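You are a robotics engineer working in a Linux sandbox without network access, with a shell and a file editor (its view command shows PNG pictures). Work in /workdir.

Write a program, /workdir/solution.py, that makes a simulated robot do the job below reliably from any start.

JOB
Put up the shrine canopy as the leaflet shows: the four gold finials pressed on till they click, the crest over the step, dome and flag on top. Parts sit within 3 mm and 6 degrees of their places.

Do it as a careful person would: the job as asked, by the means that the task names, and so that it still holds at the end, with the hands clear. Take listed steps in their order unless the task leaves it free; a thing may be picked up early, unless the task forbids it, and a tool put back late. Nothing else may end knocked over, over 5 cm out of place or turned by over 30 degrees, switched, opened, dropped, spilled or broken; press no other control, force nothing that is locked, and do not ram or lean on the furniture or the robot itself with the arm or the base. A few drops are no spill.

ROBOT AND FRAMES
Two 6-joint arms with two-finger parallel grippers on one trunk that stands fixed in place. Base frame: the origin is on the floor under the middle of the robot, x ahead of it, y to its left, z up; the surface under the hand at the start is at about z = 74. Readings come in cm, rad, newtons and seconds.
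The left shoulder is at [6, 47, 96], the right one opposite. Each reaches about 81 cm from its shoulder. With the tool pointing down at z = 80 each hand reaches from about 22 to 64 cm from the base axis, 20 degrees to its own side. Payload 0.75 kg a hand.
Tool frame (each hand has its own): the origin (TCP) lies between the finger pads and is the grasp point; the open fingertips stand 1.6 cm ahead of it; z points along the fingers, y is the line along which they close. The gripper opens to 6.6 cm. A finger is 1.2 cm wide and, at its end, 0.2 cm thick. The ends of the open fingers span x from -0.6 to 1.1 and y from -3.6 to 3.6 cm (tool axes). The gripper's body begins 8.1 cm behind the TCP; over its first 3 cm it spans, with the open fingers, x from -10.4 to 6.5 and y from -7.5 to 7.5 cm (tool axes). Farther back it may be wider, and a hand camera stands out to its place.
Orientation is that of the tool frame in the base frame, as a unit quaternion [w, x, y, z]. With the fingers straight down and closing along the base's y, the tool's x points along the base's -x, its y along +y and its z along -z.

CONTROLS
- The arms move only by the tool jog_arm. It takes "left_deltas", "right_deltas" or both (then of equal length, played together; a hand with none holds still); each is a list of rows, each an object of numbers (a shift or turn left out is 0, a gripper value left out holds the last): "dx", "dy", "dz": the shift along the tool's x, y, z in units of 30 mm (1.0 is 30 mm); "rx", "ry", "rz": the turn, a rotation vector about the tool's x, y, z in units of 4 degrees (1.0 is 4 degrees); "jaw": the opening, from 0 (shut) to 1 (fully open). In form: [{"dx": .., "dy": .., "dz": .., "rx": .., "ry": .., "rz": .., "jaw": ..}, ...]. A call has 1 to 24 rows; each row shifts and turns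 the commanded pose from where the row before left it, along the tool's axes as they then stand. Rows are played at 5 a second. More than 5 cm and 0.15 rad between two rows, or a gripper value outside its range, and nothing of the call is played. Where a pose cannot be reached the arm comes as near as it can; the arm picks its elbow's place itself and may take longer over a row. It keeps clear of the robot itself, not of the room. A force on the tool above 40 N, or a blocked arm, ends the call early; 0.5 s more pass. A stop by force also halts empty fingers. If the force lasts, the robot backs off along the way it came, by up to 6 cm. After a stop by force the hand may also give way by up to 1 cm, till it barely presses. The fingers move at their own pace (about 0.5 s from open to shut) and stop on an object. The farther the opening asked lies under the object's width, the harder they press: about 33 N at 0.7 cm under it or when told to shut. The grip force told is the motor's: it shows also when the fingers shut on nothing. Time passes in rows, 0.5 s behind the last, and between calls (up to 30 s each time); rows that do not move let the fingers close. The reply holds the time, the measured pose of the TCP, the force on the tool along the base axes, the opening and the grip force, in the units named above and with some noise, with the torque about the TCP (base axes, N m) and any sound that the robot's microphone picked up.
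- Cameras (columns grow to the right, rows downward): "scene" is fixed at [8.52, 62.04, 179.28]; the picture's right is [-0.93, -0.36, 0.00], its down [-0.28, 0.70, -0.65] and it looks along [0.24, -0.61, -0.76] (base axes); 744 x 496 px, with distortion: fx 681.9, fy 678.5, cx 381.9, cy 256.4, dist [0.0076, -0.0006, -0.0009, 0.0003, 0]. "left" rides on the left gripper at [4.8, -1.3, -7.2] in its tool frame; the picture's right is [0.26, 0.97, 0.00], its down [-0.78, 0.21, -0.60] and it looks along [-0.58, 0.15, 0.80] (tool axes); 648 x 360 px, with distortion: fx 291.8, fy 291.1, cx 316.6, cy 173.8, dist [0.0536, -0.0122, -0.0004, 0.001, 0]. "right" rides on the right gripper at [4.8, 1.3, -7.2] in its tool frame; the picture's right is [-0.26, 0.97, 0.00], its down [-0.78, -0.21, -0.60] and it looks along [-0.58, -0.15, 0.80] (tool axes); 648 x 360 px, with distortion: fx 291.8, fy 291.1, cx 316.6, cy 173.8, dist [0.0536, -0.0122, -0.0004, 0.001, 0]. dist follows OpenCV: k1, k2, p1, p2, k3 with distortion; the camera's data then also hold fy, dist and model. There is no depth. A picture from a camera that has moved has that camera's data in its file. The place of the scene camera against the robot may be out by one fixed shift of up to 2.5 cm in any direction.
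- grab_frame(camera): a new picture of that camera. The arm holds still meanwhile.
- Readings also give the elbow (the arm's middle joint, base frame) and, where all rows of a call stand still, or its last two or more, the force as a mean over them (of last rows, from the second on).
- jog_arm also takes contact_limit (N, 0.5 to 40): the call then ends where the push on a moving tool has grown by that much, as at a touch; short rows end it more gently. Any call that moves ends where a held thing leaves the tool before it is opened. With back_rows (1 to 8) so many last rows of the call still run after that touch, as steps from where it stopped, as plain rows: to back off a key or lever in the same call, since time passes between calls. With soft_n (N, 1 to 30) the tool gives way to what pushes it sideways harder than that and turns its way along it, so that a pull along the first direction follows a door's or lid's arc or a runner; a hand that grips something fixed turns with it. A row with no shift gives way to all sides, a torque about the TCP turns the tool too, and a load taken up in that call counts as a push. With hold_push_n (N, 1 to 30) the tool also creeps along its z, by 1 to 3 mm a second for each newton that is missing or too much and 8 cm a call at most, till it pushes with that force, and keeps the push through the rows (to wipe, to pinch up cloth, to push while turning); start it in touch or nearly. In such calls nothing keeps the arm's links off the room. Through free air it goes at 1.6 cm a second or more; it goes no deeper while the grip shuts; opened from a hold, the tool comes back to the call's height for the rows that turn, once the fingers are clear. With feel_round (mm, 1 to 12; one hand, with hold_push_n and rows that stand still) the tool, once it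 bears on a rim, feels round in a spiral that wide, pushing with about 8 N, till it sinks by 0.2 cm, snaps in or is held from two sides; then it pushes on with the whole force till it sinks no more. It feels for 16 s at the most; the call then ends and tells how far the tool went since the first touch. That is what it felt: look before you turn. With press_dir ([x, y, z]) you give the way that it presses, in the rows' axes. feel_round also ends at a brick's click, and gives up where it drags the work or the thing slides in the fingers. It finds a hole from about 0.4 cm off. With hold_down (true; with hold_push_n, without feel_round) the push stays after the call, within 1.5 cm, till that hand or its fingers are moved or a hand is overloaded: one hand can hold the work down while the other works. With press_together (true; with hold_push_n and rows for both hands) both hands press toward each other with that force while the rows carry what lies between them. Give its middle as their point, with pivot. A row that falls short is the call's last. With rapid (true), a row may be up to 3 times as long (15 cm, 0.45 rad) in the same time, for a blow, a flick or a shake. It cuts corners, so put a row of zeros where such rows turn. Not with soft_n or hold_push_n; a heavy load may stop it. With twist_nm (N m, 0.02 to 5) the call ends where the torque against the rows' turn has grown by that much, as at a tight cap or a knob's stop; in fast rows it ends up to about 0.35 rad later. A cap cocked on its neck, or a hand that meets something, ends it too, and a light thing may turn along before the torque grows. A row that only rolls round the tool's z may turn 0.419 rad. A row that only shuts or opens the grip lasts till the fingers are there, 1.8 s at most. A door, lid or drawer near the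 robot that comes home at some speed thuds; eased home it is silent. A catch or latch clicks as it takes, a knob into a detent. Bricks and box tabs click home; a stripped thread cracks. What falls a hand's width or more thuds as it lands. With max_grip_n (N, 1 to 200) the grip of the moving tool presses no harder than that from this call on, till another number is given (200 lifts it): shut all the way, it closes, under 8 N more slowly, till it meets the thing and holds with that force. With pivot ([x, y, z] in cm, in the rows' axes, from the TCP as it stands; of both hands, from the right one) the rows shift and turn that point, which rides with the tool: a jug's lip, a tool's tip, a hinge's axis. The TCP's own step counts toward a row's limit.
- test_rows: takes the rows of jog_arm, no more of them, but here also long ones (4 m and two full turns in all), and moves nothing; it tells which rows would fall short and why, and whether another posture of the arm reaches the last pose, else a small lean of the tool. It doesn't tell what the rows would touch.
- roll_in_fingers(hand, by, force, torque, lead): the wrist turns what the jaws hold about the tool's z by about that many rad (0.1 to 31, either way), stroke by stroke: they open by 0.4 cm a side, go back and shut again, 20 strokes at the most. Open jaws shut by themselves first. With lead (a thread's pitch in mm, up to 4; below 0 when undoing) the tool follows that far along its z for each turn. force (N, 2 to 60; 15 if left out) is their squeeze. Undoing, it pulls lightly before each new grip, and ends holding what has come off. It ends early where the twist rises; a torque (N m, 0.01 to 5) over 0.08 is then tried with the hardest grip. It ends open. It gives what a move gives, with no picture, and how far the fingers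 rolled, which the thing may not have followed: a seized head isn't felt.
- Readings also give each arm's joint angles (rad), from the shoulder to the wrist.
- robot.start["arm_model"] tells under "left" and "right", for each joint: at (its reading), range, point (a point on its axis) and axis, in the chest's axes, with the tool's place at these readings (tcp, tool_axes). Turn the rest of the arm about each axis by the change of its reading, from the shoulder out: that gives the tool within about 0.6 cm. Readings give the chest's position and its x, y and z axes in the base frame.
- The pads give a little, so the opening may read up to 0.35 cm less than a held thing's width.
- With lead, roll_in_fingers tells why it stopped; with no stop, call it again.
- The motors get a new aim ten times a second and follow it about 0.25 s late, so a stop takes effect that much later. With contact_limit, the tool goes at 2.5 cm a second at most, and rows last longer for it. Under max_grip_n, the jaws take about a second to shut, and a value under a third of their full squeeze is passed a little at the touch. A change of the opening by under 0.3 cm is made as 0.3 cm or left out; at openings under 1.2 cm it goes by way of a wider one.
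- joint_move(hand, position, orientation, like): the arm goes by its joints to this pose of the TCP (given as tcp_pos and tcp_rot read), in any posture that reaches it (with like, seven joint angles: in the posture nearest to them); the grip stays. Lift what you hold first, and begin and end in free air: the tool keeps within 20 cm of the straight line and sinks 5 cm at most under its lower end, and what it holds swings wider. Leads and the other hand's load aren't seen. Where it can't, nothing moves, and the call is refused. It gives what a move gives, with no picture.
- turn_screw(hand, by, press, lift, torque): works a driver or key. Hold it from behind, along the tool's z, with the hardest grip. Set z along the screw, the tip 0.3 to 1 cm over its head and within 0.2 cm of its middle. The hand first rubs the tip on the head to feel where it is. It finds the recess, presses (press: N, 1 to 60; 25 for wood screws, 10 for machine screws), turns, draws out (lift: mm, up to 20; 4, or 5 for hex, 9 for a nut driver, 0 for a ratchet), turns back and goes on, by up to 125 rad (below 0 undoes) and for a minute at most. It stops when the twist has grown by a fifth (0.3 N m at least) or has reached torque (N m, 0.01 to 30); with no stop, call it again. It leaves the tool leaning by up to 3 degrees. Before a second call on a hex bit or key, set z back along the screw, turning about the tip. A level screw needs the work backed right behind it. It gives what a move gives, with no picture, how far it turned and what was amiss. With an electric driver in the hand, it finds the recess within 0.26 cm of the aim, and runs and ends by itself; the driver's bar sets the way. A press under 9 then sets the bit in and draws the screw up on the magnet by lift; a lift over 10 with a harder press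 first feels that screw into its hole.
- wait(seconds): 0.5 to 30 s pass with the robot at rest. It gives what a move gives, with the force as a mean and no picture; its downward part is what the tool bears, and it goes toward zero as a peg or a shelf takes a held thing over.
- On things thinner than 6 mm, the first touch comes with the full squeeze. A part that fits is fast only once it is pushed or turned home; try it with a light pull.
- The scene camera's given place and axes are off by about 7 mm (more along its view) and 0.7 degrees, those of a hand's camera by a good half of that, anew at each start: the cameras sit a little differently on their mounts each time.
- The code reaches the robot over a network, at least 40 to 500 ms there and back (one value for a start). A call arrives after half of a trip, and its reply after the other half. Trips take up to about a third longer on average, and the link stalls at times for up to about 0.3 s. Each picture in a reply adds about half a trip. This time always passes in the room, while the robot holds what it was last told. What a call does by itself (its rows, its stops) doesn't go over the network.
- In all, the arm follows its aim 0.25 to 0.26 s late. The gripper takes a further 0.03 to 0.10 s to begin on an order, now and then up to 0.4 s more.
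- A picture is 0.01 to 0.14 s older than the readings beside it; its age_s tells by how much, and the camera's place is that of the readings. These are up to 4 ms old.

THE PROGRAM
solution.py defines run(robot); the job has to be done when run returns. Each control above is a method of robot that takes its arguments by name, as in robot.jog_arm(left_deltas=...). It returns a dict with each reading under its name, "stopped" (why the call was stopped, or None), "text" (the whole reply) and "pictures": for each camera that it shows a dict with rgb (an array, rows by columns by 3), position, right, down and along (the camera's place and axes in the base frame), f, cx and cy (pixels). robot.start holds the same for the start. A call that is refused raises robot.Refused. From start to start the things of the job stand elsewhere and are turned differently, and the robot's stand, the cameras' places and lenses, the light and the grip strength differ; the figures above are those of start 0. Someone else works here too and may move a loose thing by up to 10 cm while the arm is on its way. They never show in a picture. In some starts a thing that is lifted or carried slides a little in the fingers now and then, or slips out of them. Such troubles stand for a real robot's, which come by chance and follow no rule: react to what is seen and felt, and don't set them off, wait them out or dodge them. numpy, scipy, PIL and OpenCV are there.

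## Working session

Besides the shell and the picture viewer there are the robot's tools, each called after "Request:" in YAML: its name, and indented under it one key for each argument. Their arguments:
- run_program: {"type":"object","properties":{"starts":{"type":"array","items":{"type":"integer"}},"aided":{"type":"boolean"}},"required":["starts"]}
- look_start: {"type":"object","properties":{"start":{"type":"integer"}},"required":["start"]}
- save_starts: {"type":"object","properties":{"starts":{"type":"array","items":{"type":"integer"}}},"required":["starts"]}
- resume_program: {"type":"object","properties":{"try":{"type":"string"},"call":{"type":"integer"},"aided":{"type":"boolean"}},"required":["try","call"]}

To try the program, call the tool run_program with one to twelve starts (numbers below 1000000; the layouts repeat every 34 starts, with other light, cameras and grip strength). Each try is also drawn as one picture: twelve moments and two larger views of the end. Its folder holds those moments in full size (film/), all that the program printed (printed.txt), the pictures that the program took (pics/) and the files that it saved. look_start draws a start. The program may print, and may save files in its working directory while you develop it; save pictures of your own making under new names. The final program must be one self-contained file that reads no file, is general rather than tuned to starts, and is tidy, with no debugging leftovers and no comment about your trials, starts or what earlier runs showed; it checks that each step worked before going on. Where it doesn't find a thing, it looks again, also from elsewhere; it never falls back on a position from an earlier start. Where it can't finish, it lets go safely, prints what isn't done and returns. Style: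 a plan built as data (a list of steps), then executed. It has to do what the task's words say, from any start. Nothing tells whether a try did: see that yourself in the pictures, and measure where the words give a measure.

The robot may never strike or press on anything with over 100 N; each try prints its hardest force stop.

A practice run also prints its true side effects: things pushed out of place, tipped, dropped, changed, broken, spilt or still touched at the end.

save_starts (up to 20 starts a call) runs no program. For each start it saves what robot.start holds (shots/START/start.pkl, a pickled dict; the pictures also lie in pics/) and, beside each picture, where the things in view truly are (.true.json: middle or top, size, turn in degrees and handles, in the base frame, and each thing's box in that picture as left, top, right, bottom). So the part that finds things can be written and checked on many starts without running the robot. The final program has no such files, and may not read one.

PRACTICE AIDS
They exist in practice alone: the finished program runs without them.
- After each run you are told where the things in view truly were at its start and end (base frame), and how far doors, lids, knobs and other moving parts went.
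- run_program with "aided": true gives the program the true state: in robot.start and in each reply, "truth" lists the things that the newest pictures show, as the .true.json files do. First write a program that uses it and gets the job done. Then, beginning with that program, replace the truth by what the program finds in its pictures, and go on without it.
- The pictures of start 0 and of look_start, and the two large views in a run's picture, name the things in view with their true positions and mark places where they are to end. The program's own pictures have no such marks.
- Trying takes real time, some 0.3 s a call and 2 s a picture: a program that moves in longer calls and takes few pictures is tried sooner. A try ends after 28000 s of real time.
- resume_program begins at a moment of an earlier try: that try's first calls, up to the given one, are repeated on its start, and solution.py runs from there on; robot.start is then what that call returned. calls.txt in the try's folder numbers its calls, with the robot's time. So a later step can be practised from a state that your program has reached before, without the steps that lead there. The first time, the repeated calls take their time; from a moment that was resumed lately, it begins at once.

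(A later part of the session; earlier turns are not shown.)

```bash
cd /workdir && ls runs | tail -15 && cat runs/054_start250/printed.txt && ls runs/054_start250 runs/054_start250/pics | head -80
```

```text
053_start24
053_start25
053_start7
054_start244
054_start245
054_start246
054_start247
054_start248
054_start249
054_start250
054_start251
054_start252
054_start253
054_start254
054_start272
get the dome out of the way: the roof tray is not where it was
draw the plinth within reach: the plinth is not where it was
get the flag out of the way: the flag is nowhere to be seen
bring the screen within reach: the railing is not where it was
draw the plinth within reach: the plinth is not where it was
back screen: the screen has moved
draw the plinth within reach: the plinth is not where it was
bring the screen within reach: the railing is not where it was
draw the plinth within reach: the plinth is not where it was
back screen: the screen has moved
bring the screen within reach: the railing is not where it was
back screen: the screen has moved
bring the screen within reach: the railing has moved
bring the screen within reach: the parts tray is not where it was
back screen: the screen has moved
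bring the screen within reach: the railing has moved
back screen: the screen has moved
bring the screen within reach: the railing has moved
back screen: the screen has moved
bring the screen within reach: the railing has moved
Not done: bring the screen within reach, back screen, put the tray back, right railing, left railing, back right pillar, back left pillar, front right pillar, front left pillar, see that the screen is still upright, roof, back right finial, press the back right finial home, front right finial, press the front right finial home, back left finial, press the back left finial home, front left finial, press the front left finial home, crest, see that the finials are still down, dome, flag, point the flag, look the shrine over, stand back
runs/054_start250:
calls.txt
film
film.png
pics
printed.txt
solution.py

runs/054_start250/pics:
000_left.json
000_left.png
000_right.json
000_right.png
000_scene.json
000_scene.png
008_left.json
008_left.png
012_left.json
012_left.png
018_right.json
018_right.png
022_right.json
022_right.png
026_right.json
026_right.png
030_right.json
030_right.png
033_right.json
033_right.png
038_right.json
038_right.png
042_right.json
042_right.png
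045_right.json
045_right.png
051_right.json
051_right.png
056_right.json
056_right.png
061_right.json
061_right.png
071_right.json
071_right.png
074_right.json
074_right.png
080_left.json
080_left.png
084_left.json
084_left.png
087_left.json
087_left.png
091_left.json
091_left.png
095_left.json
095_left.png
098_left.json
098_left.png
1000_left.json
1000_left.png
1008_right.json
1008_right.png
1010_right.json
1010_right.png
1016_right.json
1016_right.png
1019_right.json
1019_right.png
1026_right.json
1026_right.png
1029_right.json
1029_right.png
102_left.json
102_left.png
1033_right.json
1033_right.png
1035_right.json
1035_right.png
1040_right.json
1040_right.png
1043_right.json
```

```bash
cd /workdir && cat src/40_world.py src/45_finding.py
```

```text
# ---------------------------------------------------------------- the model of the table

def spread(xy, z, lean, yaw):
    """Standard deviations of a pose; the two angles are in degrees."""
    return np.array([xy, xy, z, lean * DEG, lean * DEG, yaw * DEG])


JOINT_SPREAD = np.array([1.0, 1.0, 1.2, 2.0, 2.5, 2.5]) * DEG
MOUNT_SPREAD = spread(0.35, 0.6, 0.35, 0.35)
WOBBLE_SPREAD = spread(0.07, 0.07, 0.12, 0.12)
MODEL_SPREAD = spread(0.012, 0.015, 0.1, 0.1)
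SEATED = spread(0.04, 0.03, 0.5, 0.6)
ON_TABLE = spread(0.3, 0.03, 0.1, 1.5)
PUSHED = spread(1.5, 0.01, 0.01, 6)
SLID = np.array([0.5, 0.05, 0.6, 2 * DEG, 9 * DEG, 2 * DEG])
SLID_FLAT = SLID * (1, 0.3, 1, 0.15, 1, 0.15)
NOWHERE = shift(0, 0, -1000)


@dataclass(eq=False)
class Thing:
    """A body in the model. Its pose is relative to its parent: a thing, a hand or None.

    A part that is known to sit in its place in the shrine has that place as its seat.
    A finial that has snapped home is fast.
    """
    name: str
    pose: np.ndarray
    parent: object
    index: int
    seat: np.ndarray = None
    last_seen: np.ndarray = None
    fast: bool = False

    @property
    def shape(self):
        return SHAPES[self.name]

    @property
    def state(self):
        return slice(self.index, self.index + 6)

    @property
    def root(self):
        return self.parent.root if isinstance(self.parent, Thing) else self

    @property
    def lost(self):
        return self.root.pose[2, 3] < -500

    @property
    def slide(self):
        """How far it may have moved unnoticed: on the table, or in the fingers, which keep a plate flat."""
        return PUSHED if self.parent is None else SLID_FLAT if self.name in PLATES else SLID

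    def edge_on(self, hand):
        """Whether it is a plate in this hand, whose camera then cannot tell if it slides."""
        return self.name in PLATES and self.parent == hand


class World:
    """Kalman filter over the arms' errors and the poses of all things.

    An arm's errors are its joint offsets, its camera's mount, and a small wobble of the
    tool that holds only near the posture in which it was measured.
    """

    def __init__(self, start):
        self.joints, self.gap = {}, {}
        self.read(start)
        self.lens = {h: Lens(start["pictures"][h], forward(h, self.joints[h])) for h in HANDS}
        self.errors = {h: np.zeros((3, 6)) for h in HANDS}
        self.measured_at = dict(self.joints)
        self.cov = np.diag(np.tile(np.r_[JOINT_SPREAD, MOUNT_SPREAD, WOBBLE_SPREAD], 2) ** 2)
        self.things, self.calibrated = [], False
        for name, parts in KIT.items():
            holder = self.add(name, NOWHERE, None)
            for part, x, y in parts:
                self.add(part, shift(x, y, TRAY_TOP), holder)

    def read(self, reply):
        """Take over a reply's readings; the tool's pose is read finer than the joints."""
        for hand in HANDS:
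            joints = np.delete(reply[f"{hand}_joint angles"], 2)
            tool = shift(reply[f"{hand}_tcp_pos"])
            tool[:3, :3] = Rotation.from_quat(np.roll(reply[f"{hand}_tcp_rot"], -1)).as_matrix()
            self.joints[hand] = self.refine(hand, joints, tool)
            self.gap[hand] = reply[f"{hand}_finger_gap"]

    @staticmethod
    def refine(hand, joints, tool):
        weight = 1 / spread(0.012, 0.012, 0.04, 0.04)
        matrix = np.vstack([jacobian(hand, joints) * weight[:, None], np.eye(6) / 0.0006])
        miss = to_twist(inv(forward(hand, joints)) @ tool) * weight
        return joints + np.linalg.lstsq(matrix, np.r_[miss, np.zeros(6)], rcond=None)[0]

    # -- poses

    def wobble_kept(self, hand):
        return np.exp(-norm(self.joints[hand] - self.measured_at[hand]) / 0.5)

    def tool(self, hand):
        offsets, _, wobble = self.errors[hand]
        return forward(hand, self.joints[hand] + offsets) @ from_twist(wobble * self.wobble_kept(hand))

    def mount(self, hand):
        return self.lens[hand].mount @ from_twist(self.errors[hand][1])

    def camera(self, hand):
        return self.tool(hand) @ self.mount(hand)

    def pose(self, frame):
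        if isinstance(frame, Thing):
            return self.pose(frame.parent) @ frame.pose
        return np.eye(4) if frame is None else self.tool(frame)

    def motion(self, frame):
        """Twist of a thing or tool, in the base frame, for each number of the state."""
        if isinstance(frame, Thing):
            matrix = self.motion(frame.parent)
            matrix[:, frame.state] = adjoint(self.pose(frame))
            return matrix
        matrix = np.zeros((6, len(self.cov)))
        if frame is not None:
            at, outer = 18 * HANDS.index(frame), adjoint(self.tool(frame))
            matrix[:, at:at + 6] = outer @ jacobian(frame, self.joints[frame] + self.errors[frame][0])
            matrix[:, at + 12:at + 18] = outer
        return matrix

    def doubt(self, thing, other, point=(0, 0, 0)):
        """Standard deviations, in the thing's axes, of one of its points against another frame."""
        matrix = adjoint(inv(self.pose(thing) @ shift(point))) @ (self.motion(thing) - self.motion(other))
        return np.sqrt(np.diag(matrix @ self.cov @ matrix.T))

    def named(self, name):
        return next(thing for thing in self.things if thing.name == name)

    def trays_x(self):
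        return np.mean([self.named(name).pose[0, 3] for name in BOARDS[:2]])

    def blind(self):
        return any(self.named(name).lost for name in BOARDS)

    def family(self, frame):
        """A thing, or what a hand holds, with all that stands on it."""
        members = [frame] if isinstance(frame, Thing) else []
        return members + [m for thing in self.things if thing.parent == frame for m in self.family(thing)]

    def robot_shapes(self, hand):
        return arm_shapes(links(hand, self.joints[hand] + self.errors[hand][0]) + [self.tool(hand)], self.gap[hand])

    def placed(self, things):
        return [(thing.shape, self.pose(thing)) for thing in things if not thing.lost]

    def ghosts(self):
        """What is lost, where it was last; it may be there still."""
        return [(thing.shape, thing.root.last_seen @ inv(thing.root.pose) @ self.pose(thing))
                for thing in self.things if thing.lost and thing.root.last_seen is not None]

    # -- changes

    def add(self, name, pose, parent):
        thing = Thing(name, pose, parent, len(self.cov))
        self.cov = np.pad(self.cov, (0, 6))
        self.things.append(thing)
        self.put(thing, pose, parent, SEATED)
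        return thing

    def lose(self, thing):
        """Mark a thing as lost; one that has left a hand is taken to have fallen to the table."""
        thing.last_seen = self.pose(thing)
        if thing.parent in HANDS:
            thing.last_seen[2, 3] = TABLE
        self.put(thing, NOWHERE, None, SEATED)

    def put(self, thing, pose, parent, sigma):
        """Give the thing a new pose, and forget the old one."""
        thing.pose, thing.parent, thing.seat = pose, parent, None
        self.cov[thing.state] = self.cov[:, thing.state] = 0
        self.loosen(thing, sigma)

    def loosen(self, thing, sigma):
        """The thing may have moved by so much in its parent's axes; in a hand, about the TCP. The flag also rolls."""
        matrix = adjoint(inv(thing.pose) @ shift(thing.pose[:3, 3] * (thing.parent not in HANDS)))
        self.cov[thing.state, thing.state] += matrix @ np.diag(sigma ** 2) @ matrix.T
        if thing.name == "flag" and thing.parent in HANDS:
            self.cov[thing.index + 5, thing.index + 5] += sigma[4] ** 2

    def settle_wobble(self):
        for k, hand in enumerate(HANDS):
            kept, part = self.wobble_kept(hand), slice(18 * k + 12, 18 * k + 18)
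            self.errors[hand][2] *= kept
            self.cov[part] *= kept
            self.cov[:, part] *= kept
            self.cov[part, part] += np.diag((1.01 - kept ** 2) * WOBBLE_SPREAD ** 2)
            self.measured_at[hand] = self.joints[hand]

    def snapshot(self):
        return {h: e.copy() for h, e in self.errors.items()}, {t: t.pose for t in self.things}, self.cov.copy()

    def restore(self, snapshot, change=None):
        errors, poses, cov = snapshot
        self.cov = cov.copy()
        change = np.zeros(len(cov)) if change is None else change
        for k, hand in enumerate(HANDS):
            self.errors[hand] = errors[hand] + change[18 * k:18 * k + 18].reshape(3, 6)
        for thing, pose in poses.items():
            thing.pose = pose @ from_twist(change[thing.state])

    # -- measuring

    def in_camera(self, hand, things):
        """The things, and after them the robot, as shapes in the camera's frame."""
        back = inv(self.camera(hand))
        placed = self.placed(things) + self.robot_shapes(hand)[:2] + self.robot_shapes(OTHER[hand])
        return [(shape, back @ pose) for shape, pose in placed]

    def in_sight(self, hand):
        """The things that a camera may see, and how each moves against it with the state."""
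        camera, at = self.camera(hand), 18 * HANDS.index(hand)
        middles = [apply(inv(camera) @ self.pose(t), [t.shape.middle])[0] for t in self.things]
        things = [t for t, m in zip(self.things, middles)
                  if not t.lost and (m[2] * np.array([1.2, 0.7]) + 1.6 * t.shape.radius > np.abs(m[:2])).all()]
        eye = self.motion(hand)
        eye[:, at + 6:at + 12] = adjoint(camera)
        return things, [adjoint(inv(self.pose(t))) @ (self.motion(t) - eye) for t in things]

    def update(self, view):
        """Fit the model to a fresh picture. What has moved on the table or in a hand is sought nearby."""
        self.settle_wobble()
        prior = self.snapshot()
        seen = self.fit_most(view)
        for thing in self.things:
            matched, expected = self.tally(seen, thing)
            if thing.root is thing and not thing.edge_on(view.hand) and expected >= 12 and matched < 0.65 * expected:
                fitted = self.snapshot()
                self.restore(prior)
                self.loosen(thing, thing.slide)
                loose, again = self.snapshot(), self.fit_most(view)
                better, of = self.tally(again, thing)
                if better > max(matched + 0.2 * expected, 0.6 * of, 14):
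                    prior, seen = loose, again
                else:
                    self.restore(fitted)
        return seen

    def tally(self, seen, thing):
        return np.sum([seen.get(member, (0, 0)) for member in self.family(thing)], 0)

    def fit_most(self, view):
        """Fit, leaving out what doesn't match; returns (edge points matched, expected) for each thing.

        Until the arms' errors are known a false match does lasting harm, so then a whole tray has to match well.
        """
        prior, left_out = self.snapshot(), {}
        for _ in range(3):
            self.restore(prior)
            seen = self.fit(view, prior, left_out)
            wrong = {t: n for t, n in seen.items() if n[1] >= 8 and n[0] < 0.3 * n[1]
                     or not self.calibrated and self.tally(seen, t.root) @ (1, -0.62) < 0}
            if not wrong:
                break
            left_out.update(wrong)
        return {**seen, **left_out}

    def align(self, view, things, maps, left_out):
        """A first change of the state, by colours alone, where edges may be far from their places."""
        placed = self.in_camera(view.hand, things)
        edges = visible_edges(view.lens, placed, len(things))
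        pixels, normals, moves = edges.drawn(view.lens, placed)
        values, vectors = np.linalg.eigh(self.cov)
        root = vectors * np.sqrt(np.abs(values))
        moves = moves @ (np.array(maps) @ root)[edges.owners]
        counted = np.array([thing not in left_out for thing in things])[edges.owners]
        unsure = np.nonzero(counted & (norm(moves, axis=(1, 2)) > 3))[0]
        if len(unsure) < 10:
            return np.zeros(len(root))
        some = unsure[::1 + len(unsure) // 250]
        return root @ view.search(pixels[some], normals[some], edges.sides[some], moves[some], 700)[0]

    def fit(self, view, prior, left_out):
        """Iterated Kalman update from the edges in a picture."""
        lens, cov = view.lens, prior[2]
        things, maps = self.in_sight(view.hand)
        if not things:
            return {}
        change, seen, drawn, limit = self.align(view, things, maps, left_out), {}, None, 9.0
        self.restore(prior, change)
        while True:
            placed = self.in_camera(view.hand, things)
            where = lens.project(apply(np.array([pose for _, pose in placed]), [(0, 0, 0), (0, 0, 5), (4, 0, 0)]))
            if drawn is None or np.abs(where - drawn)[:len(things)].max() > 2.5:
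                edges, drawn = visible_edges(lens, placed, len(things)), where
            if not len(edges.owners):
                return seen
            pixels, normals, moves = edges.drawn(lens, placed)
            rows = np.einsum("ni,nij->nj", normals, moves)
            doubts = np.array([m @ cov @ m.T for m in maps])[edges.owners]
            reach = np.minimum(2 + 2.5 * np.sqrt(np.abs(np.einsum("ni,nij,nj->n", rows, doubts, rows))), limit)
            offsets = view.find_edges(pixels, normals, edges.sides, reach)
            found, offsets = np.isfinite(offsets), np.nan_to_num(offsets)
            groups = [(k, np.nonzero(edges.owners == k)[0]) for k, t in enumerate(things) if t not in left_out]
            misses, before = offsets.copy(), change
            for scale in (2.0, 4.0, 5.0):
                weights = found / (np.maximum(0.5, reach / scale) ** 2 + misses ** 2)
                info, pull = np.zeros_like(cov), np.zeros(len(cov))
                for k, mine in groups:
                    own = rows[mine].T * weights[mine] @ rows[mine]
                    soften = maps[k].T @ inv(np.eye(6) + own * MODEL_SPREAD ** 2)
                    info += soften @ own @ maps[k]
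                    pull += soften @ (rows[mine].T @ (weights * offsets)[mine] + own @ maps[k] @ before)
                after = np.linalg.solve(np.eye(len(cov)) + cov @ info, cov)
                change = after @ pull
                steps = np.array([m @ (change - before) for m in maps])
                misses = offsets - (rows * steps[edges.owners]).sum(1)
            self.restore(prior, change)
            self.cov = (after + after.T) / 2
            seen = {things[k]: (int((found & (np.abs(misses) < 1.2))[mine].sum()), len(mine)) for k, mine in groups}
            if limit <= 2.5:
                return seen
            limit = max(2.5, 0.62 * reach.max())

    def foresee(self, hand, joints, thing, other, point):
        """The doubt that would be left after a picture from another posture."""
        kept, now, measured_at = self.snapshot(), self.joints[hand], dict(self.measured_at)
        self.joints[hand] = joints - self.errors[hand][0]
        self.settle_wobble()
        things, maps = self.in_sight(hand)
        if thing in things:
            placed, info = self.in_camera(hand, things), np.zeros_like(self.cov)
            edges = visible_edges(self.lens[hand], placed, len(things))
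            rows = np.einsum("ni,nij->nj", *edges.drawn(self.lens[hand], placed)[1:])
            for k, matrix in enumerate(maps):
                own = rows[edges.owners == k].T @ rows[edges.owners == k]
                info += matrix.T @ inv(np.eye(6) + own * MODEL_SPREAD ** 2) @ own @ matrix
            self.cov = np.linalg.solve(np.eye(len(info)) + self.cov @ info, self.cov)
        doubt = self.doubt(thing, other, point)
        self.joints[hand], self.measured_at = now, measured_at
        self.restore(kept)
        return doubt


# ---------------------------------------------------------------- finding things

# The colour by which a thing is first spotted, and the tilts (degrees) at which it can rest.
KEY_COLOUR = {"parts tray": WOOD, "roof tray": WOOD, "plinth": RED, "roof": RED, "screen": BLUE, "railing": WHITE,
              "crest": YELLOW, "pillar": GREEN, "finial": YELLOW, "dome": YELLOW, "flag": ORANGE}
TILTS = {"screen": (90, -90, 0), "railing": (90, 0), "crest": (90, -90, 0), "pillar": (90, 0), "finial": (90, 0),
         "dome": (0, 123), "flag": (96, -96, 0)}
# Further tilts that a thing can have where it has fallen among others.
PROPPED = {"dome": (45, 72, 98)}


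def plate_play(depth):
    """A plate may lean in its slot, hang in it by one corner, or stand beside it."""
    half = shift(0, 0, depth / 2)
    return np.concatenate([inv(half) @ turn(0, np.arange(-12, 13, 3) * DEG) @ half,
                           half @ turn(1, np.array([-12, -6, 6, 12]) * DEG),
                           shift(0, np.linspace(-0.8, 0.8, 5), depth)]), spread(0.08, 0.1, 1.5, 1.5)


# Other poses that a thing can have in its place and that look much alike, and how exact each such guess is.
PLAY = {"flag": (turn(2, np.arange(24, 340, 12) * DEG), spread(0.05, 0.05, 3, 5)),
        "plinth": (np.array([shift(x, y, 0) @ turn(2, quarters * 90 * DEG) for quarters in range(4)
                             for x, y in product((0, -1.5, 1.5), repeat=2)]), spread(0.4, 0.02, 0.05, 3)),
        "screen": plate_play(1.4), "railing": plate_play(1.4), "crest": plate_play(1.0)}
IN_GRIP = np.array([shift(x, 0, z) @ turn(1, swing * DEG)
                    for x, z, swing in product((-1.2, 0, 1.2), (-1.2, 0, 1.2), range(-30, 31, 15))])


def resting_poses(name, fallen=False):
    """Ways to rest on a surface, with the key colour over the origin; and the height of that colour."""
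    shape = SHAPES[name]
    for tilt in TILTS.get(name, (0,)) + PROPPED.get(name, ()) * fallen:
        pose = turn(0, tilt * DEG)
        middle = apply(pose, shape.balls[shape.colours == KEY_COLOUR[name], :3])
        middle = middle[middle[:, 2] > middle[:, 2].mean() - 0.5].mean(0)
        lowest = apply(pose, shape.corners)[:, 2].min()
        step = 360 if name in TURNED and tilt == 0 else 20
        yield turn(2, np.arange(0, 360, step) * DEG) @ shift(-middle[0], -middle[1], -lowest) @ pose, middle[2] - lowest


def seeds(world, view, thing, height):
    """Places on the table or a board with much of the thing's key colour that nothing else explains."""
    key, camera = KEY_COLOUR[thing.name], world.camera(view.hand)
    fit = np.maximum(view.colours[..., key], view.colours[..., YELLOW] * (key == ORANGE))
    cells = np.argwhere(fit > 0.5)
    cells = cells[RNG.permutation(len(cells))[:6000]]
    rays = view.lens.rays(2.0 * cells[:, ::-1] + 0.5)
    things = [t for t in world.things if not t.lost]
    depth, colour, owner = Scene(world.in_camera(view.hand, things)).cast(rays)
    rays = rays @ camera[:3, :3].T
    on_board = np.isin(owner, [k for k, t in enumerate(things) if t.name in BOARDS + ("roof",)])
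    unexplained = view.colours[cells[:, 0], cells[:, 1], colour] < 0.5
    unexplained |= (colour == WOOD) & (fit[tuple(cells.T)] > 0.9) & (key != WOOD)
    free = (owner < 0) | on_board & unexplained
    floor = np.where(on_board, camera[2, 3] + np.where(on_board, depth, 0) * rays[:, 2], TABLE)
    depth = (floor + height - camera[2, 3]) / np.minimum(rays[:, 2], -1e-3)
    points = np.c_[camera[:2, 3] + depth[:, None] * rays[:, :2], floor]
    low, high = (15, 80) if world.blind() else world.trays_x() + np.array([-25, 25])
    on_table = (points[:, 0] > low) & (points[:, 0] < high) & (np.abs(points[:, 1]) < 90)
    points = points[free & on_table & (depth < 75)][:700]
    apart = norm(points[:, None] - points, axis=2) / (0.8 * thing.shape.radius)
    left = np.ones(len(points), bool)
    for _ in range(4):
        if left.sum() < 5:
            return
        near = left & (apart[(np.exp(-apart ** 2) @ left * left).argmax()] < 1)
        left &= ~near
        yield np.r_[points[near, :2].mean(0), np.median(points[near, 2])]


def worth_of(matched, expected):
    return matched - 1.2 * (expected - matched)


def clearly_better(matched, expected):
    return max(15, worth_of(matched, expected) + 0.4 * expected + 5)


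def try_poses(world, view, thing, poses, sigma, to_beat):
    """Fit a thing from each of some poses, and keep the best fit that beats a worth; returns what that matched."""
    before, best, family = world.snapshot(), (None, {}), world.family(thing)
    for pose in poses:
        world.put(thing, pose, thing.parent, sigma)
        seen = world.fit(view, world.snapshot(), [t for t in world.things if t not in family])
        worth = worth_of(*world.tally(seen, thing))
        if worth > to_beat:
            best, to_beat = (world.snapshot(), seen), worth
        world.restore(before)
    world.restore(best[0] or before)
    return best[1]


def follow_in_grip(world, view, part, matched, expected):
    """Seek a held part that a picture doesn't bear out in other poses between the fingers; returns what matched."""
    if part.edge_on(view.hand) or expected < 25 or matched > (0.55 if part.name == "flag" else 0.34) * expected:
        return {}
    poses = np.concatenate([IN_GRIP @ part.pose] + [part.pose @ PLAY["flag"][0]] * (part.name == "flag"))
    return try_poses(world, view, part, poses, part.slide, clearly_better(matched, expected))


def locate(world, view, thing, to_beat=12):
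    """Try to find a lost thing, with all that stands on it, in a picture that is already fitted."""
    back = inv(world.camera(view.hand))
    members = [(t.shape, inv(thing.pose) @ world.pose(t)) for t in world.family(thing)]
    others = world.in_camera(view.hand, world.things)
    board, guesses = thing.name in BOARDS, []
    sigma = spread(0.25 * thing.shape.radius, 0.02 if board else 0.4, 0.05 if board else 5, 8)
    for poses, height in resting_poses(thing.name, world.calibrated):
        if thing.name == "roof":  # Its front and back look much alike, and it is not apt to have turned round.
            poses = poses[poses[:, :3, 0] @ thing.last_seen[:3, 0] > 0]
        for seed in seeds(world, view, thing, height):
            here = []
            for pose in shift(seed) @ poses:
                placed = [(shape, back @ pose @ own) for shape, own in members]
                edges = visible_edges(view.lens, placed + others, len(placed))
                if len(edges.owners) >= 20:
                    pixels, normals, moves = edges.drawn(view.lens, placed)
                    about = adjoint(inv(pose) @ shift(seed + (0, 0, height))) * sigma
                    moves = moves @ np.array([adjoint(inv(own)) @ about for _, own in members])[edges.owners]
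                    some = slice(None, None, 1 + len(pixels) // 120)
                    draw, score = view.search(pixels[some], normals[some], edges.sides[some], moves[some], 120)
                    here.append((score * len(pixels) ** 0.5, pose @ from_twist(about @ draw)))
            guesses += sorted(here, key=lambda guess: -guess[0])[:4 if board else 2]
    poses = [pose for _, pose in sorted(guesses, key=lambda guess: -guess[0])[:4 if board else 20]]
    poses += [thing.last_seen] * (thing.last_seen is not None)
    return try_poses(world, view, thing, poses, sigma + spread(1.0 * board, 0, 0, 0), max(to_beat, 50 * board))
```

```bash
cd /workdir && cat src/60_rig.py src/65_scout.py
```

```text
# ---------------------------------------------------------------- moving the arms

DOWN = np.diag([-1.0, 1.0, -1.0, 1.0])
HOME = {hand: inverse(hand, shift(SHOULDER[hand] + (20, 0, 12)) @ DOWN)[0] for hand in HANDS}
ARM_BASE = Shape(box(-16, 9, -11, 11, -24, -13, ROBOT, "blank") + box(-6, 6, -6, 6, -13, 6, ROBOT, "blank"))
TRUNK = Shape(box(0, 16.5, -47, 47, TABLE, 89.5, ROBOT, "blank"))
BASES = [(ARM_BASE, shift(SHOULDER[hand])) for hand in HANDS] + [(TRUNK, np.eye(4))]
# The joint that carries each mass, the place of the mass in that joint's frame, and the mass in kg.
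MASSES = ((1, 0.55 * UPPER_ARM, 0.8), (2, (0, 0, 12), 0.35), (3, (0, 0, -5), 0.45), (5, (0, 0, 8), 0.8))
COMPLIANCE = np.array([3.6, 3.8, 2.2, 10, 7, 20]) / 1000  # rad per N m
FULL_GAP = 6.6
BENT = 1.15  # An elbow that is bent farther than this is well clear of locking.


def friction_band(hand, joints):
    """Middle and half width of the band, beyond its aim, in which each joint comes to rest."""
    frames, torque = links(hand, joints), np.zeros(6)
    for link, centre, mass in MASSES:
        point = apply(frames[link], [centre])[0]
        for k in range(link + 1):
            torque[k] += np.cross(point - frames[k][:3, 3], (0, 0, -0.0981 * mass)) @ frames[k][:3, JOINT_AXES[k]]
    torque *= MIRROR[hand]
    middle = np.array([0, 2.5, 0, 0, 0, 0]) + torque * (0, 2.9, 1.5, 10, 9, 0)
    half = np.array([2.1, 8.6, 6.0, 2.5, 3.5, 2.0]) + np.abs(torque) * (0, 1.5, 0, 0, 0, 0)
    return middle / 1000, half / 1000


def wind_up(hand, joints, push):
    """How far the aim has to lie beyond each joint for the tool to push straight down with a force."""
    force = -push * forward(hand, joints)[2, :3]
    return COMPLIANCE * (force @ jacobian(hand, joints)[:3]) / 100


def rows_between(start, goal):
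    """Rows for jog_arm, none of them longer than one of its units."""
    units = np.repeat([3.0, 4 * DEG], 3)
    count = int(norm(to_twist(inv(start) @ goal) / units)) + 1
    poses = [between(start, goal, k / count) for k in range(count + 1)]
    return [dict(zip(("dx", "dy", "dz", "rx", "ry", "rz"), (to_twist(inv(a) @ b) / units).tolist()))
            for a, b in zip(poses, poses[1:])]


class Rig:
    """The robot's controls, in terms of true poses in the model."""

    def __init__(self, robot):
        self.robot, self.world = robot, World(robot.start)
        self.aim, self.reply = dict(self.world.joints), robot.start
        self.backdrop, self.snaps = shift(52, 0, TABLE), 0
        self.view, self.sights, self.vouched = None, [], None

    def call(self, control, **arguments):
        try:
            reply = getattr(self.robot, control)(**arguments)
        except self.robot.Refused as refusal:
            raise NoWay(f"{control} was refused: {refusal}") from None
        self.world.read(reply)
        self.reply = reply
        heard = str(reply.get("heard"))
        self.snaps += heard.count("snap") - heard.count("pop")  # A finial snaps home, and pops if it springs again.
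        if reply["stopped"] or "out of reach" in reply["text"]:
            self.aim = dict(self.world.joints)
            raise Trouble(reply["stopped"] or "an arm fell short of its aim")

    def posture(self, hand):
        return self.world.joints[hand] + self.world.errors[hand][0]

    def held(self, hand):
        return next((thing for thing in self.world.things if thing.parent == hand), None)

    def obstacles(self, without):
        """All that is in the way but the arms and some things."""
        world = self.world
        return (world.placed([t for t in world.things if t not in without]) + BASES + [(BACKDROP, self.backdrop)]
                + world.ghosts() + [(UNKNOWN, np.eye(4))] * world.blind())

    def room(self, hand, more=(), gap=None):
        world, back = self.world, inv(self.world.tool(hand))
        load = [(shape, back @ pose) for shape, pose in world.placed(world.family(hand))]
        placed = self.obstacles(world.family(hand)) + world.robot_shapes(OTHER[hand]) + list(more)
        return Room(hand, placed, gap or world.gap[hand], load)

    def aims(self, hand, postures):
        """Aims that lead through true postures, each after one that takes up the joints' slack."""
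        aims, before, aim = [], self.world.joints[hand], self.aim[hand]
        for joints in np.asarray(postures) - self.world.errors[hand][0]:
            middle, half = friction_band(hand, joints)
            way = np.clip((joints - before) / 0.004, -1, 1)
            lead = way * half - middle + (1 - np.abs(way)) * np.clip(aim - before + middle, -half, half)
            aims.append((before + lead, joints + lead))
            before, aim = joints, joints + lead
        return aims

    def swing(self, hand, aim):
        """Move by the joints, in halves if that is refused.

        Such a move can take a detour that locks an elbow which is nearly straight, so there the same way is jogged.
        """
        start, tool = self.aim[hand], forward(hand, aim)
        widest = np.abs(aim - start).max()
        if min(start[2], aim[2]) > BENT or start[4] * aim[4] < 0.02:
            with suppress(NoWay):
                self.call("joint_move", hand=hand, position=tool[:3, 3].tolist(), like=np.insert(aim, 2, 0).tolist(),
                          orientation=np.roll(Rotation.from_matrix(tool[:3, :3]).as_quat(), 1).tolist())
                self.aim[hand] = aim
                return
            if widest > 0.2:
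                self.swing(hand, (start + aim) / 2)
                self.swing(hand, aim)
                return
        self.play(hand, np.linspace(start, aim, int(widest / 0.12) + 2)[1:], 0)

    def travel(self, hand, goal):
        """Go to a posture on a free path."""
        for posture in self.room(hand).path(self.posture(hand), goal):
            start = self.posture(hand)
            tools = forward(hand, np.array([start, (start + posture) / 2, posture]))[:, :3, 3]
            bulge = tools[1] - (tools[0] + tools[2]) / 2
            parts = 1 + int(max(norm(bulge) / 9, -bulge[2] / 2.5))
            for part in range(1, parts + 1):
                self.swing(hand, self.aims(hand, [start + (posture - start) * part / parts])[0][1])
        self.rest()

    def park(self, hand):
        if np.abs(self.posture(hand) - HOME[hand]).max() > 0.15:
            self.travel(hand, HOME[hand])

    def rest(self):
        self.call("wait", seconds=0.5)

    def play(self, hand, aims, pause=1):
        """Jog through aims, and let the arm come to rest."""
        tools = forward(hand, np.array([self.aim[hand], *aims]))
        rows = [row for a, b in zip(tools, tools[1:]) for row in rows_between(a, b)] + [{}] * pause
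        for first in range(0, len(rows), 24):
            self.call("jog_arm", **{f"{hand}_deltas": rows[first:first + 24]})
        self.aim[hand] = aims[-1]

    def relax(self, hand):
        """Take all push off the tool, and leave it where it is."""
        joints = self.world.joints[hand]
        self.play(hand, [joints - friction_band(hand, joints)[0]])

    def glide(self, hand, goal, step=1.0, pivot=(0, 0, 0), push=0):
        """Take the tool straight to a pose nearby, and push down there; a turn is about a point in its frame."""
        now, lever = self.world.tool(hand), shift(pivot)
        twist = to_twist(inv(now @ lever) @ goal @ lever)
        count = int(max(norm(twist[:3]), norm(twist[3:]) * 20) / step) + 1
        model = inv(now) @ forward(hand, self.posture(hand))
        postures = [self.posture(hand)]
        for share in np.arange(1, count + 1) / count:
            joints, apart = solve(hand, now @ lever @ from_twist(share * twist) @ inv(lever) @ model, postures[-1])
            if apart > 1.2:
                raise Trouble(f"the {hand} arm cannot follow a straight line there")
            postures.append(joints)
        pairs = self.aims(hand, postures[1:])
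        forces = np.linspace(0, push, 1 + (push + 2) // 3)[1:]
        ramp = [pairs[-1][1] + wind_up(hand, postures[-1], force) for force in forces]
        self.play(hand, [pairs[0][0]] + [aim for _, aim in pairs] + ramp, 4 if push else 1)

    def push_on(self, hand):
        return self.reply[f"{hand}_contact_force"][2]

    def press(self, hand, goal, pushes):
        """Push down at a pose, harder each time, until a snap is heard; tell whether one was."""
        before = self.snaps
        with suppress(Trouble):
            for push in pushes:
                self.glide(hand, goal, push=push)
                if self.snaps > before or self.push_on(hand) > 29 or self.world.tool(hand)[2, 3] < goal[2, 3] - 0.6:
                    break
        self.relax(hand)
        return self.snaps > before

    def nudge(self, hand, step):
        """Shift the aim without turning it, which disturbs the arm least."""
        count = int(norm(step) / 0.4) + 1
        tools = shift(np.outer(np.arange(1, count + 1) / count, step)) @ forward(hand, self.aim[hand])
        aims, apart = solve(hand, tools, self.aim[hand])
        if apart.max() > 1.2:
            raise Trouble(f"the {hand} arm cannot reach on")
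        self.play(hand, aims)

    def jaws(self, hand, gap):
        """Open or shut the fingers; after a stop on the way they are told again."""
        rows = {f"{hand}_deltas": [{"jaw": float(np.clip(gap / FULL_GAP, 0, 1))}, {}]}
        try:
            self.call("jog_arm", **rows)
        except Trouble:
            self.call("jog_arm", **rows)

    def look(self, *hands):
        """Take pictures and fit the model to them."""
        world, self.sights = self.world, []
        for hand in hands:
            self.view = View(hand, world.lens[hand], self.robot.grab_frame(camera=hand)["pictures"][hand]["rgb"])
            seen = world.update(self.view)
            for part in filter(None, map(self.held, HANDS)):
                seen.update(follow_in_grip(world, self.view, part, *world.tally(seen, part)))
            self.sights.append(seen)

    def shows(self, thing, enough=0.45):
        """Whether the fullest view of the last look bears out the thing's pose; None if it doesn't tell."""
        matched, expected = max((self.world.tally(seen, thing) for seen in self.sights), key=lambda tally: tally[1])
        if expected < 14 or 0.3 <= matched / expected <= enough:
            return None
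        return bool(matched > enough * expected)

    def insist(self, *things):
        """Raise if the last look speaks against a thing, unless other views have just vouched for it."""
        for thing in things:
            if thing is not self.vouched and self.shows(thing) is False:
                raise Astray(thing)


# ---------------------------------------------------------------- looking round

def grazing(sights, normal):
    """The cost of seeing a face with this normal, if there is one, at a flat angle."""
    return 0 if normal is None else 40 * np.maximum(0, 0.6 - np.abs(unit(sights) @ normal))


class Scout(Rig):
    """Brings the cameras to where they are needed, and finds what is lost."""

    def __init__(self, robot):
        super().__init__(robot)
        self.visited, self.surveyed = {hand: [self.posture(hand)] for hand in HANDS}, False

    def clear_view(self, hand):
        """Open empty fingers, if there is room for that, so that they hide less from their camera."""
        narrow = self.world.gap[hand] < FULL_GAP - 1 and not self.held(hand)
        if narrow and self.room(hand, gap=FULL_GAP).at(self.posture(hand)) > 1.2:
            self.jaws(hand, FULL_GAP)

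    def viewpoints(self, hand, target, distances, normal, work=()):
        """Postures that show a point on a face from different sides, and how awkward each is.

        They leave room for the other arm to bring its tool to the poses in work.
        """
        self.clear_view(hand)
        mount = self.world.mount(hand)
        turns = np.array([turn(2, way * DEG) @ turn(1, -tilt * DEG) @ DOWN @ turn(2, roll * DEG) for way, tilt, roll
                          in product(range(0, 360, 20), range(0, 106, 15), (-90, -45, 0, 45, 90, 160, 200))])
        foci = apply(mount, [(0, -0.15 * distance, distance) for distance in distances])
        tools = np.concatenate([shift(target) @ turns @ shift(-focus) for focus in foci])
        sight = (tools @ mount)[:, :3, 3] - target
        joints, cost = solve(hand, tools)
        cost += 0.15 * np.abs(joints - self.posture(hand)).sum(1) + grazing(sight, normal)
        cost += 5 * (joints[:, 2] < STRETCHED + 0.1) + 3 * (spare_turn(joints) < 0.17)
        order = np.argsort(cost)[:min(400, np.isfinite(cost).sum())]
        if len(order):
            other = [shape for joints in solve(OTHER[hand], np.reshape(work, (-1, 4, 4)))[0]
                     for shape in arm_shapes(links(OTHER[hand], joints), FULL_GAP)]
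            order = order[self.room(hand, other).at(joints[order]) > 2.4]
        cells = np.c_[heading(sight) // 0.7, unit(sight)[:, 2] // 0.3, norm(sight, axis=1) // 7][order]
        best = order[np.sort(np.unique(cells, axis=0, return_index=True)[1])]
        return joints[best], cost[best]

    def go_to_best(self, hand, postures, costs):
        for k in np.argsort(costs)[:3]:
            with suppress(NoWay):
                if norm(postures[k] - self.posture(hand)) > 0.01:
                    self.travel(hand, postures[k])
                return

    def watch(self, hand, thing, other, point=(0, 0, 0), stay=0.0, work=()):
        """Bring a camera to where it tells most about a point of a thing against another frame."""
        world = self.world
        target = apply(world.pose(thing), [(np.array(point) + thing.shape.middle) / 2])[0]
        normal = world.pose(thing)[:3, 1] if thing.name in PLATES else None
        postures, costs = self.viewpoints(hand, target, (16, 23, 32, 45), normal, work)
        postures = np.vstack([self.posture(hand), postures[:24]])
        costs = np.r_[grazing(world.camera(hand)[:3, 3] - target, normal), costs[:24] + 1]
        costs += np.where(norm(postures - postures[0], axis=1) < 0.3, stay, 0)
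        kept = world.snapshot()
        world.loosen(thing, spread(0.2, 0.2, 2, 2))
        weights = (1, 1, 0.5, 3, 3, 0 if thing.name in TURNED else 4)
        doubts = [norm(world.foresee(hand, joints, thing, other, point) * weights) for joints in postures]
        world.restore(kept)
        self.go_to_best(hand, postures, np.log(doubts) + 0.06 * costs)

    def scan(self, hand, target, distance):
        """Look down on a point from a posture unlike the former ones, and seek there what is lost."""
        world = self.world
        self.park(OTHER[hand])
        postures, costs = self.viewpoints(hand, np.asarray(target), (distance, 1.25 * distance), (0, 0, 1))
        novelty = norm(postures[:, None] - self.visited[hand], axis=2).min(1)
        self.go_to_best(hand, postures, 0.5 * costs - np.minimum(novelty, 1.2))
        self.visited[hand].append(self.posture(hand))
        self.look(hand)
        for thing in world.things:
            if not world.calibrated and thing.name in ("dome", "flag") and self.shows(thing) is False:
                world.put(thing, NOWHERE, None, SEATED)
            if thing.parent is None and thing.lost and (thing.name in BOARDS or not world.blind()):
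                locate(world, self.view, thing)

    def nearest_hand(self, point):
        free = [hand for hand in HANDS if not self.held(hand)]
        return min(free, key=lambda hand: norm(SHOULDER[hand][:2] - point[:2]))

    def relocate(self, thing):
        """Take another pose for a thing if that suits the last picture clearly better; tell whether one did."""
        world, seen = self.world, {}
        before, tally = world.snapshot(), world.tally(self.sights[-1], thing)
        if thing.parent is None and thing.name not in BOARDS:
            world.lose(thing)
            seen = locate(world, self.view, thing, max(20, 1.2 * worth_of(*tally) + 12))
            if not seen:
                world.restore(before)
        elif thing.name in PLAY and thing.parent not in HANDS:
            poses, sigma = PLAY[thing.name]
            seen = try_poses(world, self.view, thing, thing.pose @ poses, sigma, clearly_better(*tally))
        self.sights[-1].update(seen)
        return bool(seen)

    def confirm(self, thing):
        """Look at a thing from other sides; tell whether it is where the model has it."""
        hand, votes = self.nearest_hand(self.world.pose(thing)[:, 3]), []
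        enough = 0.55 if thing.parent is None else 0.45
        self.park(OTHER[hand])
        while len(votes) < 4 and votes.count(True) < 2 and votes.count(False) < 2:
            self.watch(hand, thing, hand, stay=np.inf)
            self.look(hand)
            votes = [None] * (len(votes) + 1) if self.relocate(thing) else votes + [self.shows(thing, enough)]
        votes[-1] = self.shows(thing, enough)
        return votes.count(True) >= max(1, votes.count(False))

    def find(self, thing):
        """Make sure of a thing; if need be search the table for it, first where it was last."""
        world, misses = self.world, 0
        last = thing.last_seen if thing.lost else world.pose(thing)
        while thing.lost or not self.confirm(thing):
            if not thing.lost:
                world.lose(thing)
            thing.last_seen = last
            middle = 46 if world.blind() else world.trays_x()
            targets = [(middle + x, y, TABLE) for x in (-12, 10) for y in (-20, -45, 5, -65, 30)]
            if last is not None:
                targets = [last[:3, 3]] * 3 + sorted(targets, key=lambda target: norm(target - last[:3, 3]))
            if misses >= 2 * len(targets):
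                raise Trouble(f"the {thing.name} is nowhere to be seen")
            target, misses = targets[misses % len(targets)], misses + 1
            self.scan(self.nearest_hand(target), target, 30)

    def survey(self):
        """Find all things; the views from many postures also tell the errors of the arms."""
        world = self.world
        if self.surveyed:
            return
        for hand in HANDS:
            self.park(hand)
        for hand, y in (("left", 25), ("left", 0), ("right", -20), ("right", -45)):
            self.scan(hand, (46, y, TABLE), 42)
        for name in BOARDS:
            if world.named(name).lost:
                self.find(world.named(name))
        self.backdrop = shift(world.trays_x() + 17, 0, TABLE)
        for hand, tray in zip(HANDS[::-1], BOARDS[1::-1]):
            for name in (tray, "plinth") * 3:
                self.scan(hand, world.named(name).pose[:3, 3] - np.r_[RNG.uniform((0, -5), (12, 5)), 0], 28)
                self.relocate(world.named(name))
                if self.shows(world.named(name)) is False:
                    self.find(world.named(name))
        world.calibrated = True
        for name in ("flag", "dome"):
            self.find(world.named(name))
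            self.backdrop[0, 3] = max(self.backdrop[0, 3], world.named(name).pose[0, 3] + 8)
        roof = world.named("roof")  # It helps to tell how its tray is turned, but lies loose on it.
        world.put(roof, world.pose(roof), None, ON_TABLE)
        self.surveyed = True
```

```bash
cd /workdir && head -130 runs/054_start250/calls.txt | cut -c1-110; cat tmp/pm.py; ls dev; cat dev/x_quarter.py
```

```text
1 1.7 s joint_move
2 2.7 s wait
3 4.5 s joint_move
4 5.5 s wait
5 6.8 s joint_move
6 7.8 s wait
7 7.9 s grab_frame
8 13.6 s joint_move
9 14.7 s wait
10 14.7 s grab_frame
11 24.6 s joint_move
12 25.6 s wait
13 26.8 s joint_move
14 27.8 s wait
15 27.9 s grab_frame
16 38.6 s joint_move
17 39.6 s wait
18 39.7 s grab_frame
19 46.7 s joint_move
20 47.8 s wait
21 47.9 s grab_frame
22 52.3 s joint_move
23 53.3 s wait
24 53.4 s grab_frame
25 55.6 s joint_move
26 56.6 s wait
27 56.7 s grab_frame
28 59.0 s joint_move
29 60.3 s joint_move
30 61.3 s wait
31 61.4 s grab_frame
32 65.5 s joint_move
33 66.5 s wait
34 66.6 s grab_frame
35 68.4 s joint_move
36 69.4 s wait
37 69.5 s grab_frame
38 75.1 s jog_arm
39 79.9 s jog_arm
40 81.0 s wait
41 81.0 s grab_frame
42 89.8 s jog_arm
43 90.8 s jog_arm
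44 91.8 s wait
45 91.9 s grab_frame
46 97.4 s jog_arm
47 98.6 s jog_arm
48 99.7 s wait
49 99.7 s grab_frame
50 108.4 s jog_arm
51 113.8 s jog_arm
52 119.2 s jog_arm
53 124.6 s jog_arm
54 125.8 s jog_arm
55 126.8 s wait
56 126.8 s grab_frame
57 130.8 s jog_arm
58 131.8 s wait
59 131.9 s grab_frame
60 137.0 s joint_move
61 138.1 s wait
62 140.2 s joint_move
63 141.3 s wait
64 141.3 s grab_frame
65 148.4 s joint_move
66 149.4 s wait
67 149.5 s grab_frame
68 152.6 s joint_move
69 153.7 s wait
70 153.7 s grab_frame
71 155.9 s joint_move
72 156.9 s wait
73 157.0 s grab_frame
74 167.2 s joint_move
75 168.3 s wait
76 168.3 s grab_frame
77 172.0 s joint_move
78 173.0 s wait
79 173.1 s grab_frame
80 175.7 s joint_move
81 176.8 s wait
82 176.8 s grab_frame
83 184.3 s joint_move
84 185.7 s joint_move
85 186.8 s wait
86 189.2 s joint_move
87 192.1 s jog_arm
88 193.2 s wait
89 193.2 s grab_frame
90 199.7 s jog_arm
91 200.8 s wait
92 200.8 s grab_frame
93 207.1 s jog_arm
94 208.6 s joint_move
95 209.7 s wait
96 211.4 s joint_move
97 212.4 s wait
98 212.5 s grab_frame
99 216.3 s joint_move
100 217.4 s wait
101 217.5 s grab_frame
102 221.4 s jog_arm
103 222.5 s wait
104 222.5 s grab_frame
105 228.6 s jog_arm
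106 229.7 s wait
107 229.7 s grab_frame
108 238.1 s jog_arm
109 239.5 s jog_arm
110 240.6 s wait
111 240.6 s grab_frame
112 247.6 s jog_arm
113 249.4 s jog_arm
114 250.4 s wait
115 250.5 s grab_frame
116 255.5 s jog_arm
117 256.5 s wait
118 256.6 s grab_frame
119 266.5 s jog_arm
120 267.9 s joint_move
121 269.0 s wait
122 271.4 s joint_move
123 274.6 s jog_arm
124 275.6 s wait
125 275.7 s grab_frame
126 282.6 s jog_arm
127 283.7 s wait
128 283.7 s grab_frame
129 290.3 s jog_arm
130 291.9 s joint_move
"""pm.py rundir from to [step] : montage of the program's own pictures (upright)"""
import sys,cv2,glob,numpy as np,os
r,a,b=sys.argv[1],int(sys.argv[2]),int(sys.argv[3]); st=int(sys.argv[4]) if len(sys.argv)>4 else 1
side=sys.argv[5] if len(sys.argv)>5 else ''
n=lambda p:int(os.path.basename(p).split('_')[0])
f=[p for p in sorted(glob.glob(f'runs/{r}/pics/*{side}.png'),key=n) if a<=n(p)<=b and 'scene' not in p][::st][:20]
ims=[]
for p in f:
    im=cv2.resize(cv2.imread(p)[::-1,::-1],(432,240),interpolation=cv2.INTER_AREA).copy(); cv2.putText(im,os.path.basename(p)[:-4],(5,18),0,.55,(255,0,255),2); ims.append(im)
while len(ims)%4: ims.append(0*ims[0])
cv2.imwrite('tmp/m1.png',np.vstack([np.hstack(ims[i:i+4]) for i in range(0,len(ims),4)])); print(len(f),[os.path.basename(p)[:-4] for p in f])
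bench.py
build.sh
crop.py
e18.py
ed.py
explore_base.py
final.sh
hist.py
kin.py
last.py
lay.py
lib.py
mock.py
mont.py
off.py
plan_view.py
plot.py
spy.py
st.py
sum.py
tr.py
vis0.py
x_bias.py
x_lose.py
x_quarter.py
x_tip.py
x_twist.py


# ---- test hook: take the plinth a quarter turn off at first, and stop after the survey
_start=int(os.getcwd().split('start')[-1]) if 'start' in os.getcwd() else 1
_loc=locate; _done=[_start==238]
def locate(world,view,thing,to_beat=12):
    seen=_loc(world,view,thing,to_beat)
    if seen and thing.name=='plinth':
        print('located',world.tally(seen,thing),round(np.degrees(heading(thing.pose[:,0]))))
        if not _done[0]:
            _done[0]=True; P=PLAY['plinth'][0]
            seen=try_poses(world,view,thing,thing.pose@(P[9:18] if _start%2 else P[27:]),spread(1,.02,.05,5),-1e9)
            print('forced',world.tally(seen,thing),round(np.degrees(heading(thing.pose[:,0]))))
    return seen
_rel=Scout.relocate; _out=[]
def _relocate(s,thing):
    if thing.name!='plinth': return _rel(s,thing)
    a=s.world.tally(s.sights[-1],thing); t0=time.process_time(); r=_rel(s,thing)
    _out.append('%d/%d'%tuple(a)+('->%d/%d'%tuple(s.world.tally(s.sights[-1],thing)) if r else '')+'(%.0fs)'%(time.process_time()-t0)); return r
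Scout.relocate=_relocate
def _stop(s):
    p=s.world.named('plinth').pose; print(' '.join(_out),'| plinth',apply(p,[(0,-.9,0)])[0,:2],round(np.degrees(heading(p[:,0]))))
PLAN[1:]=[('stop',_stop,())]
```

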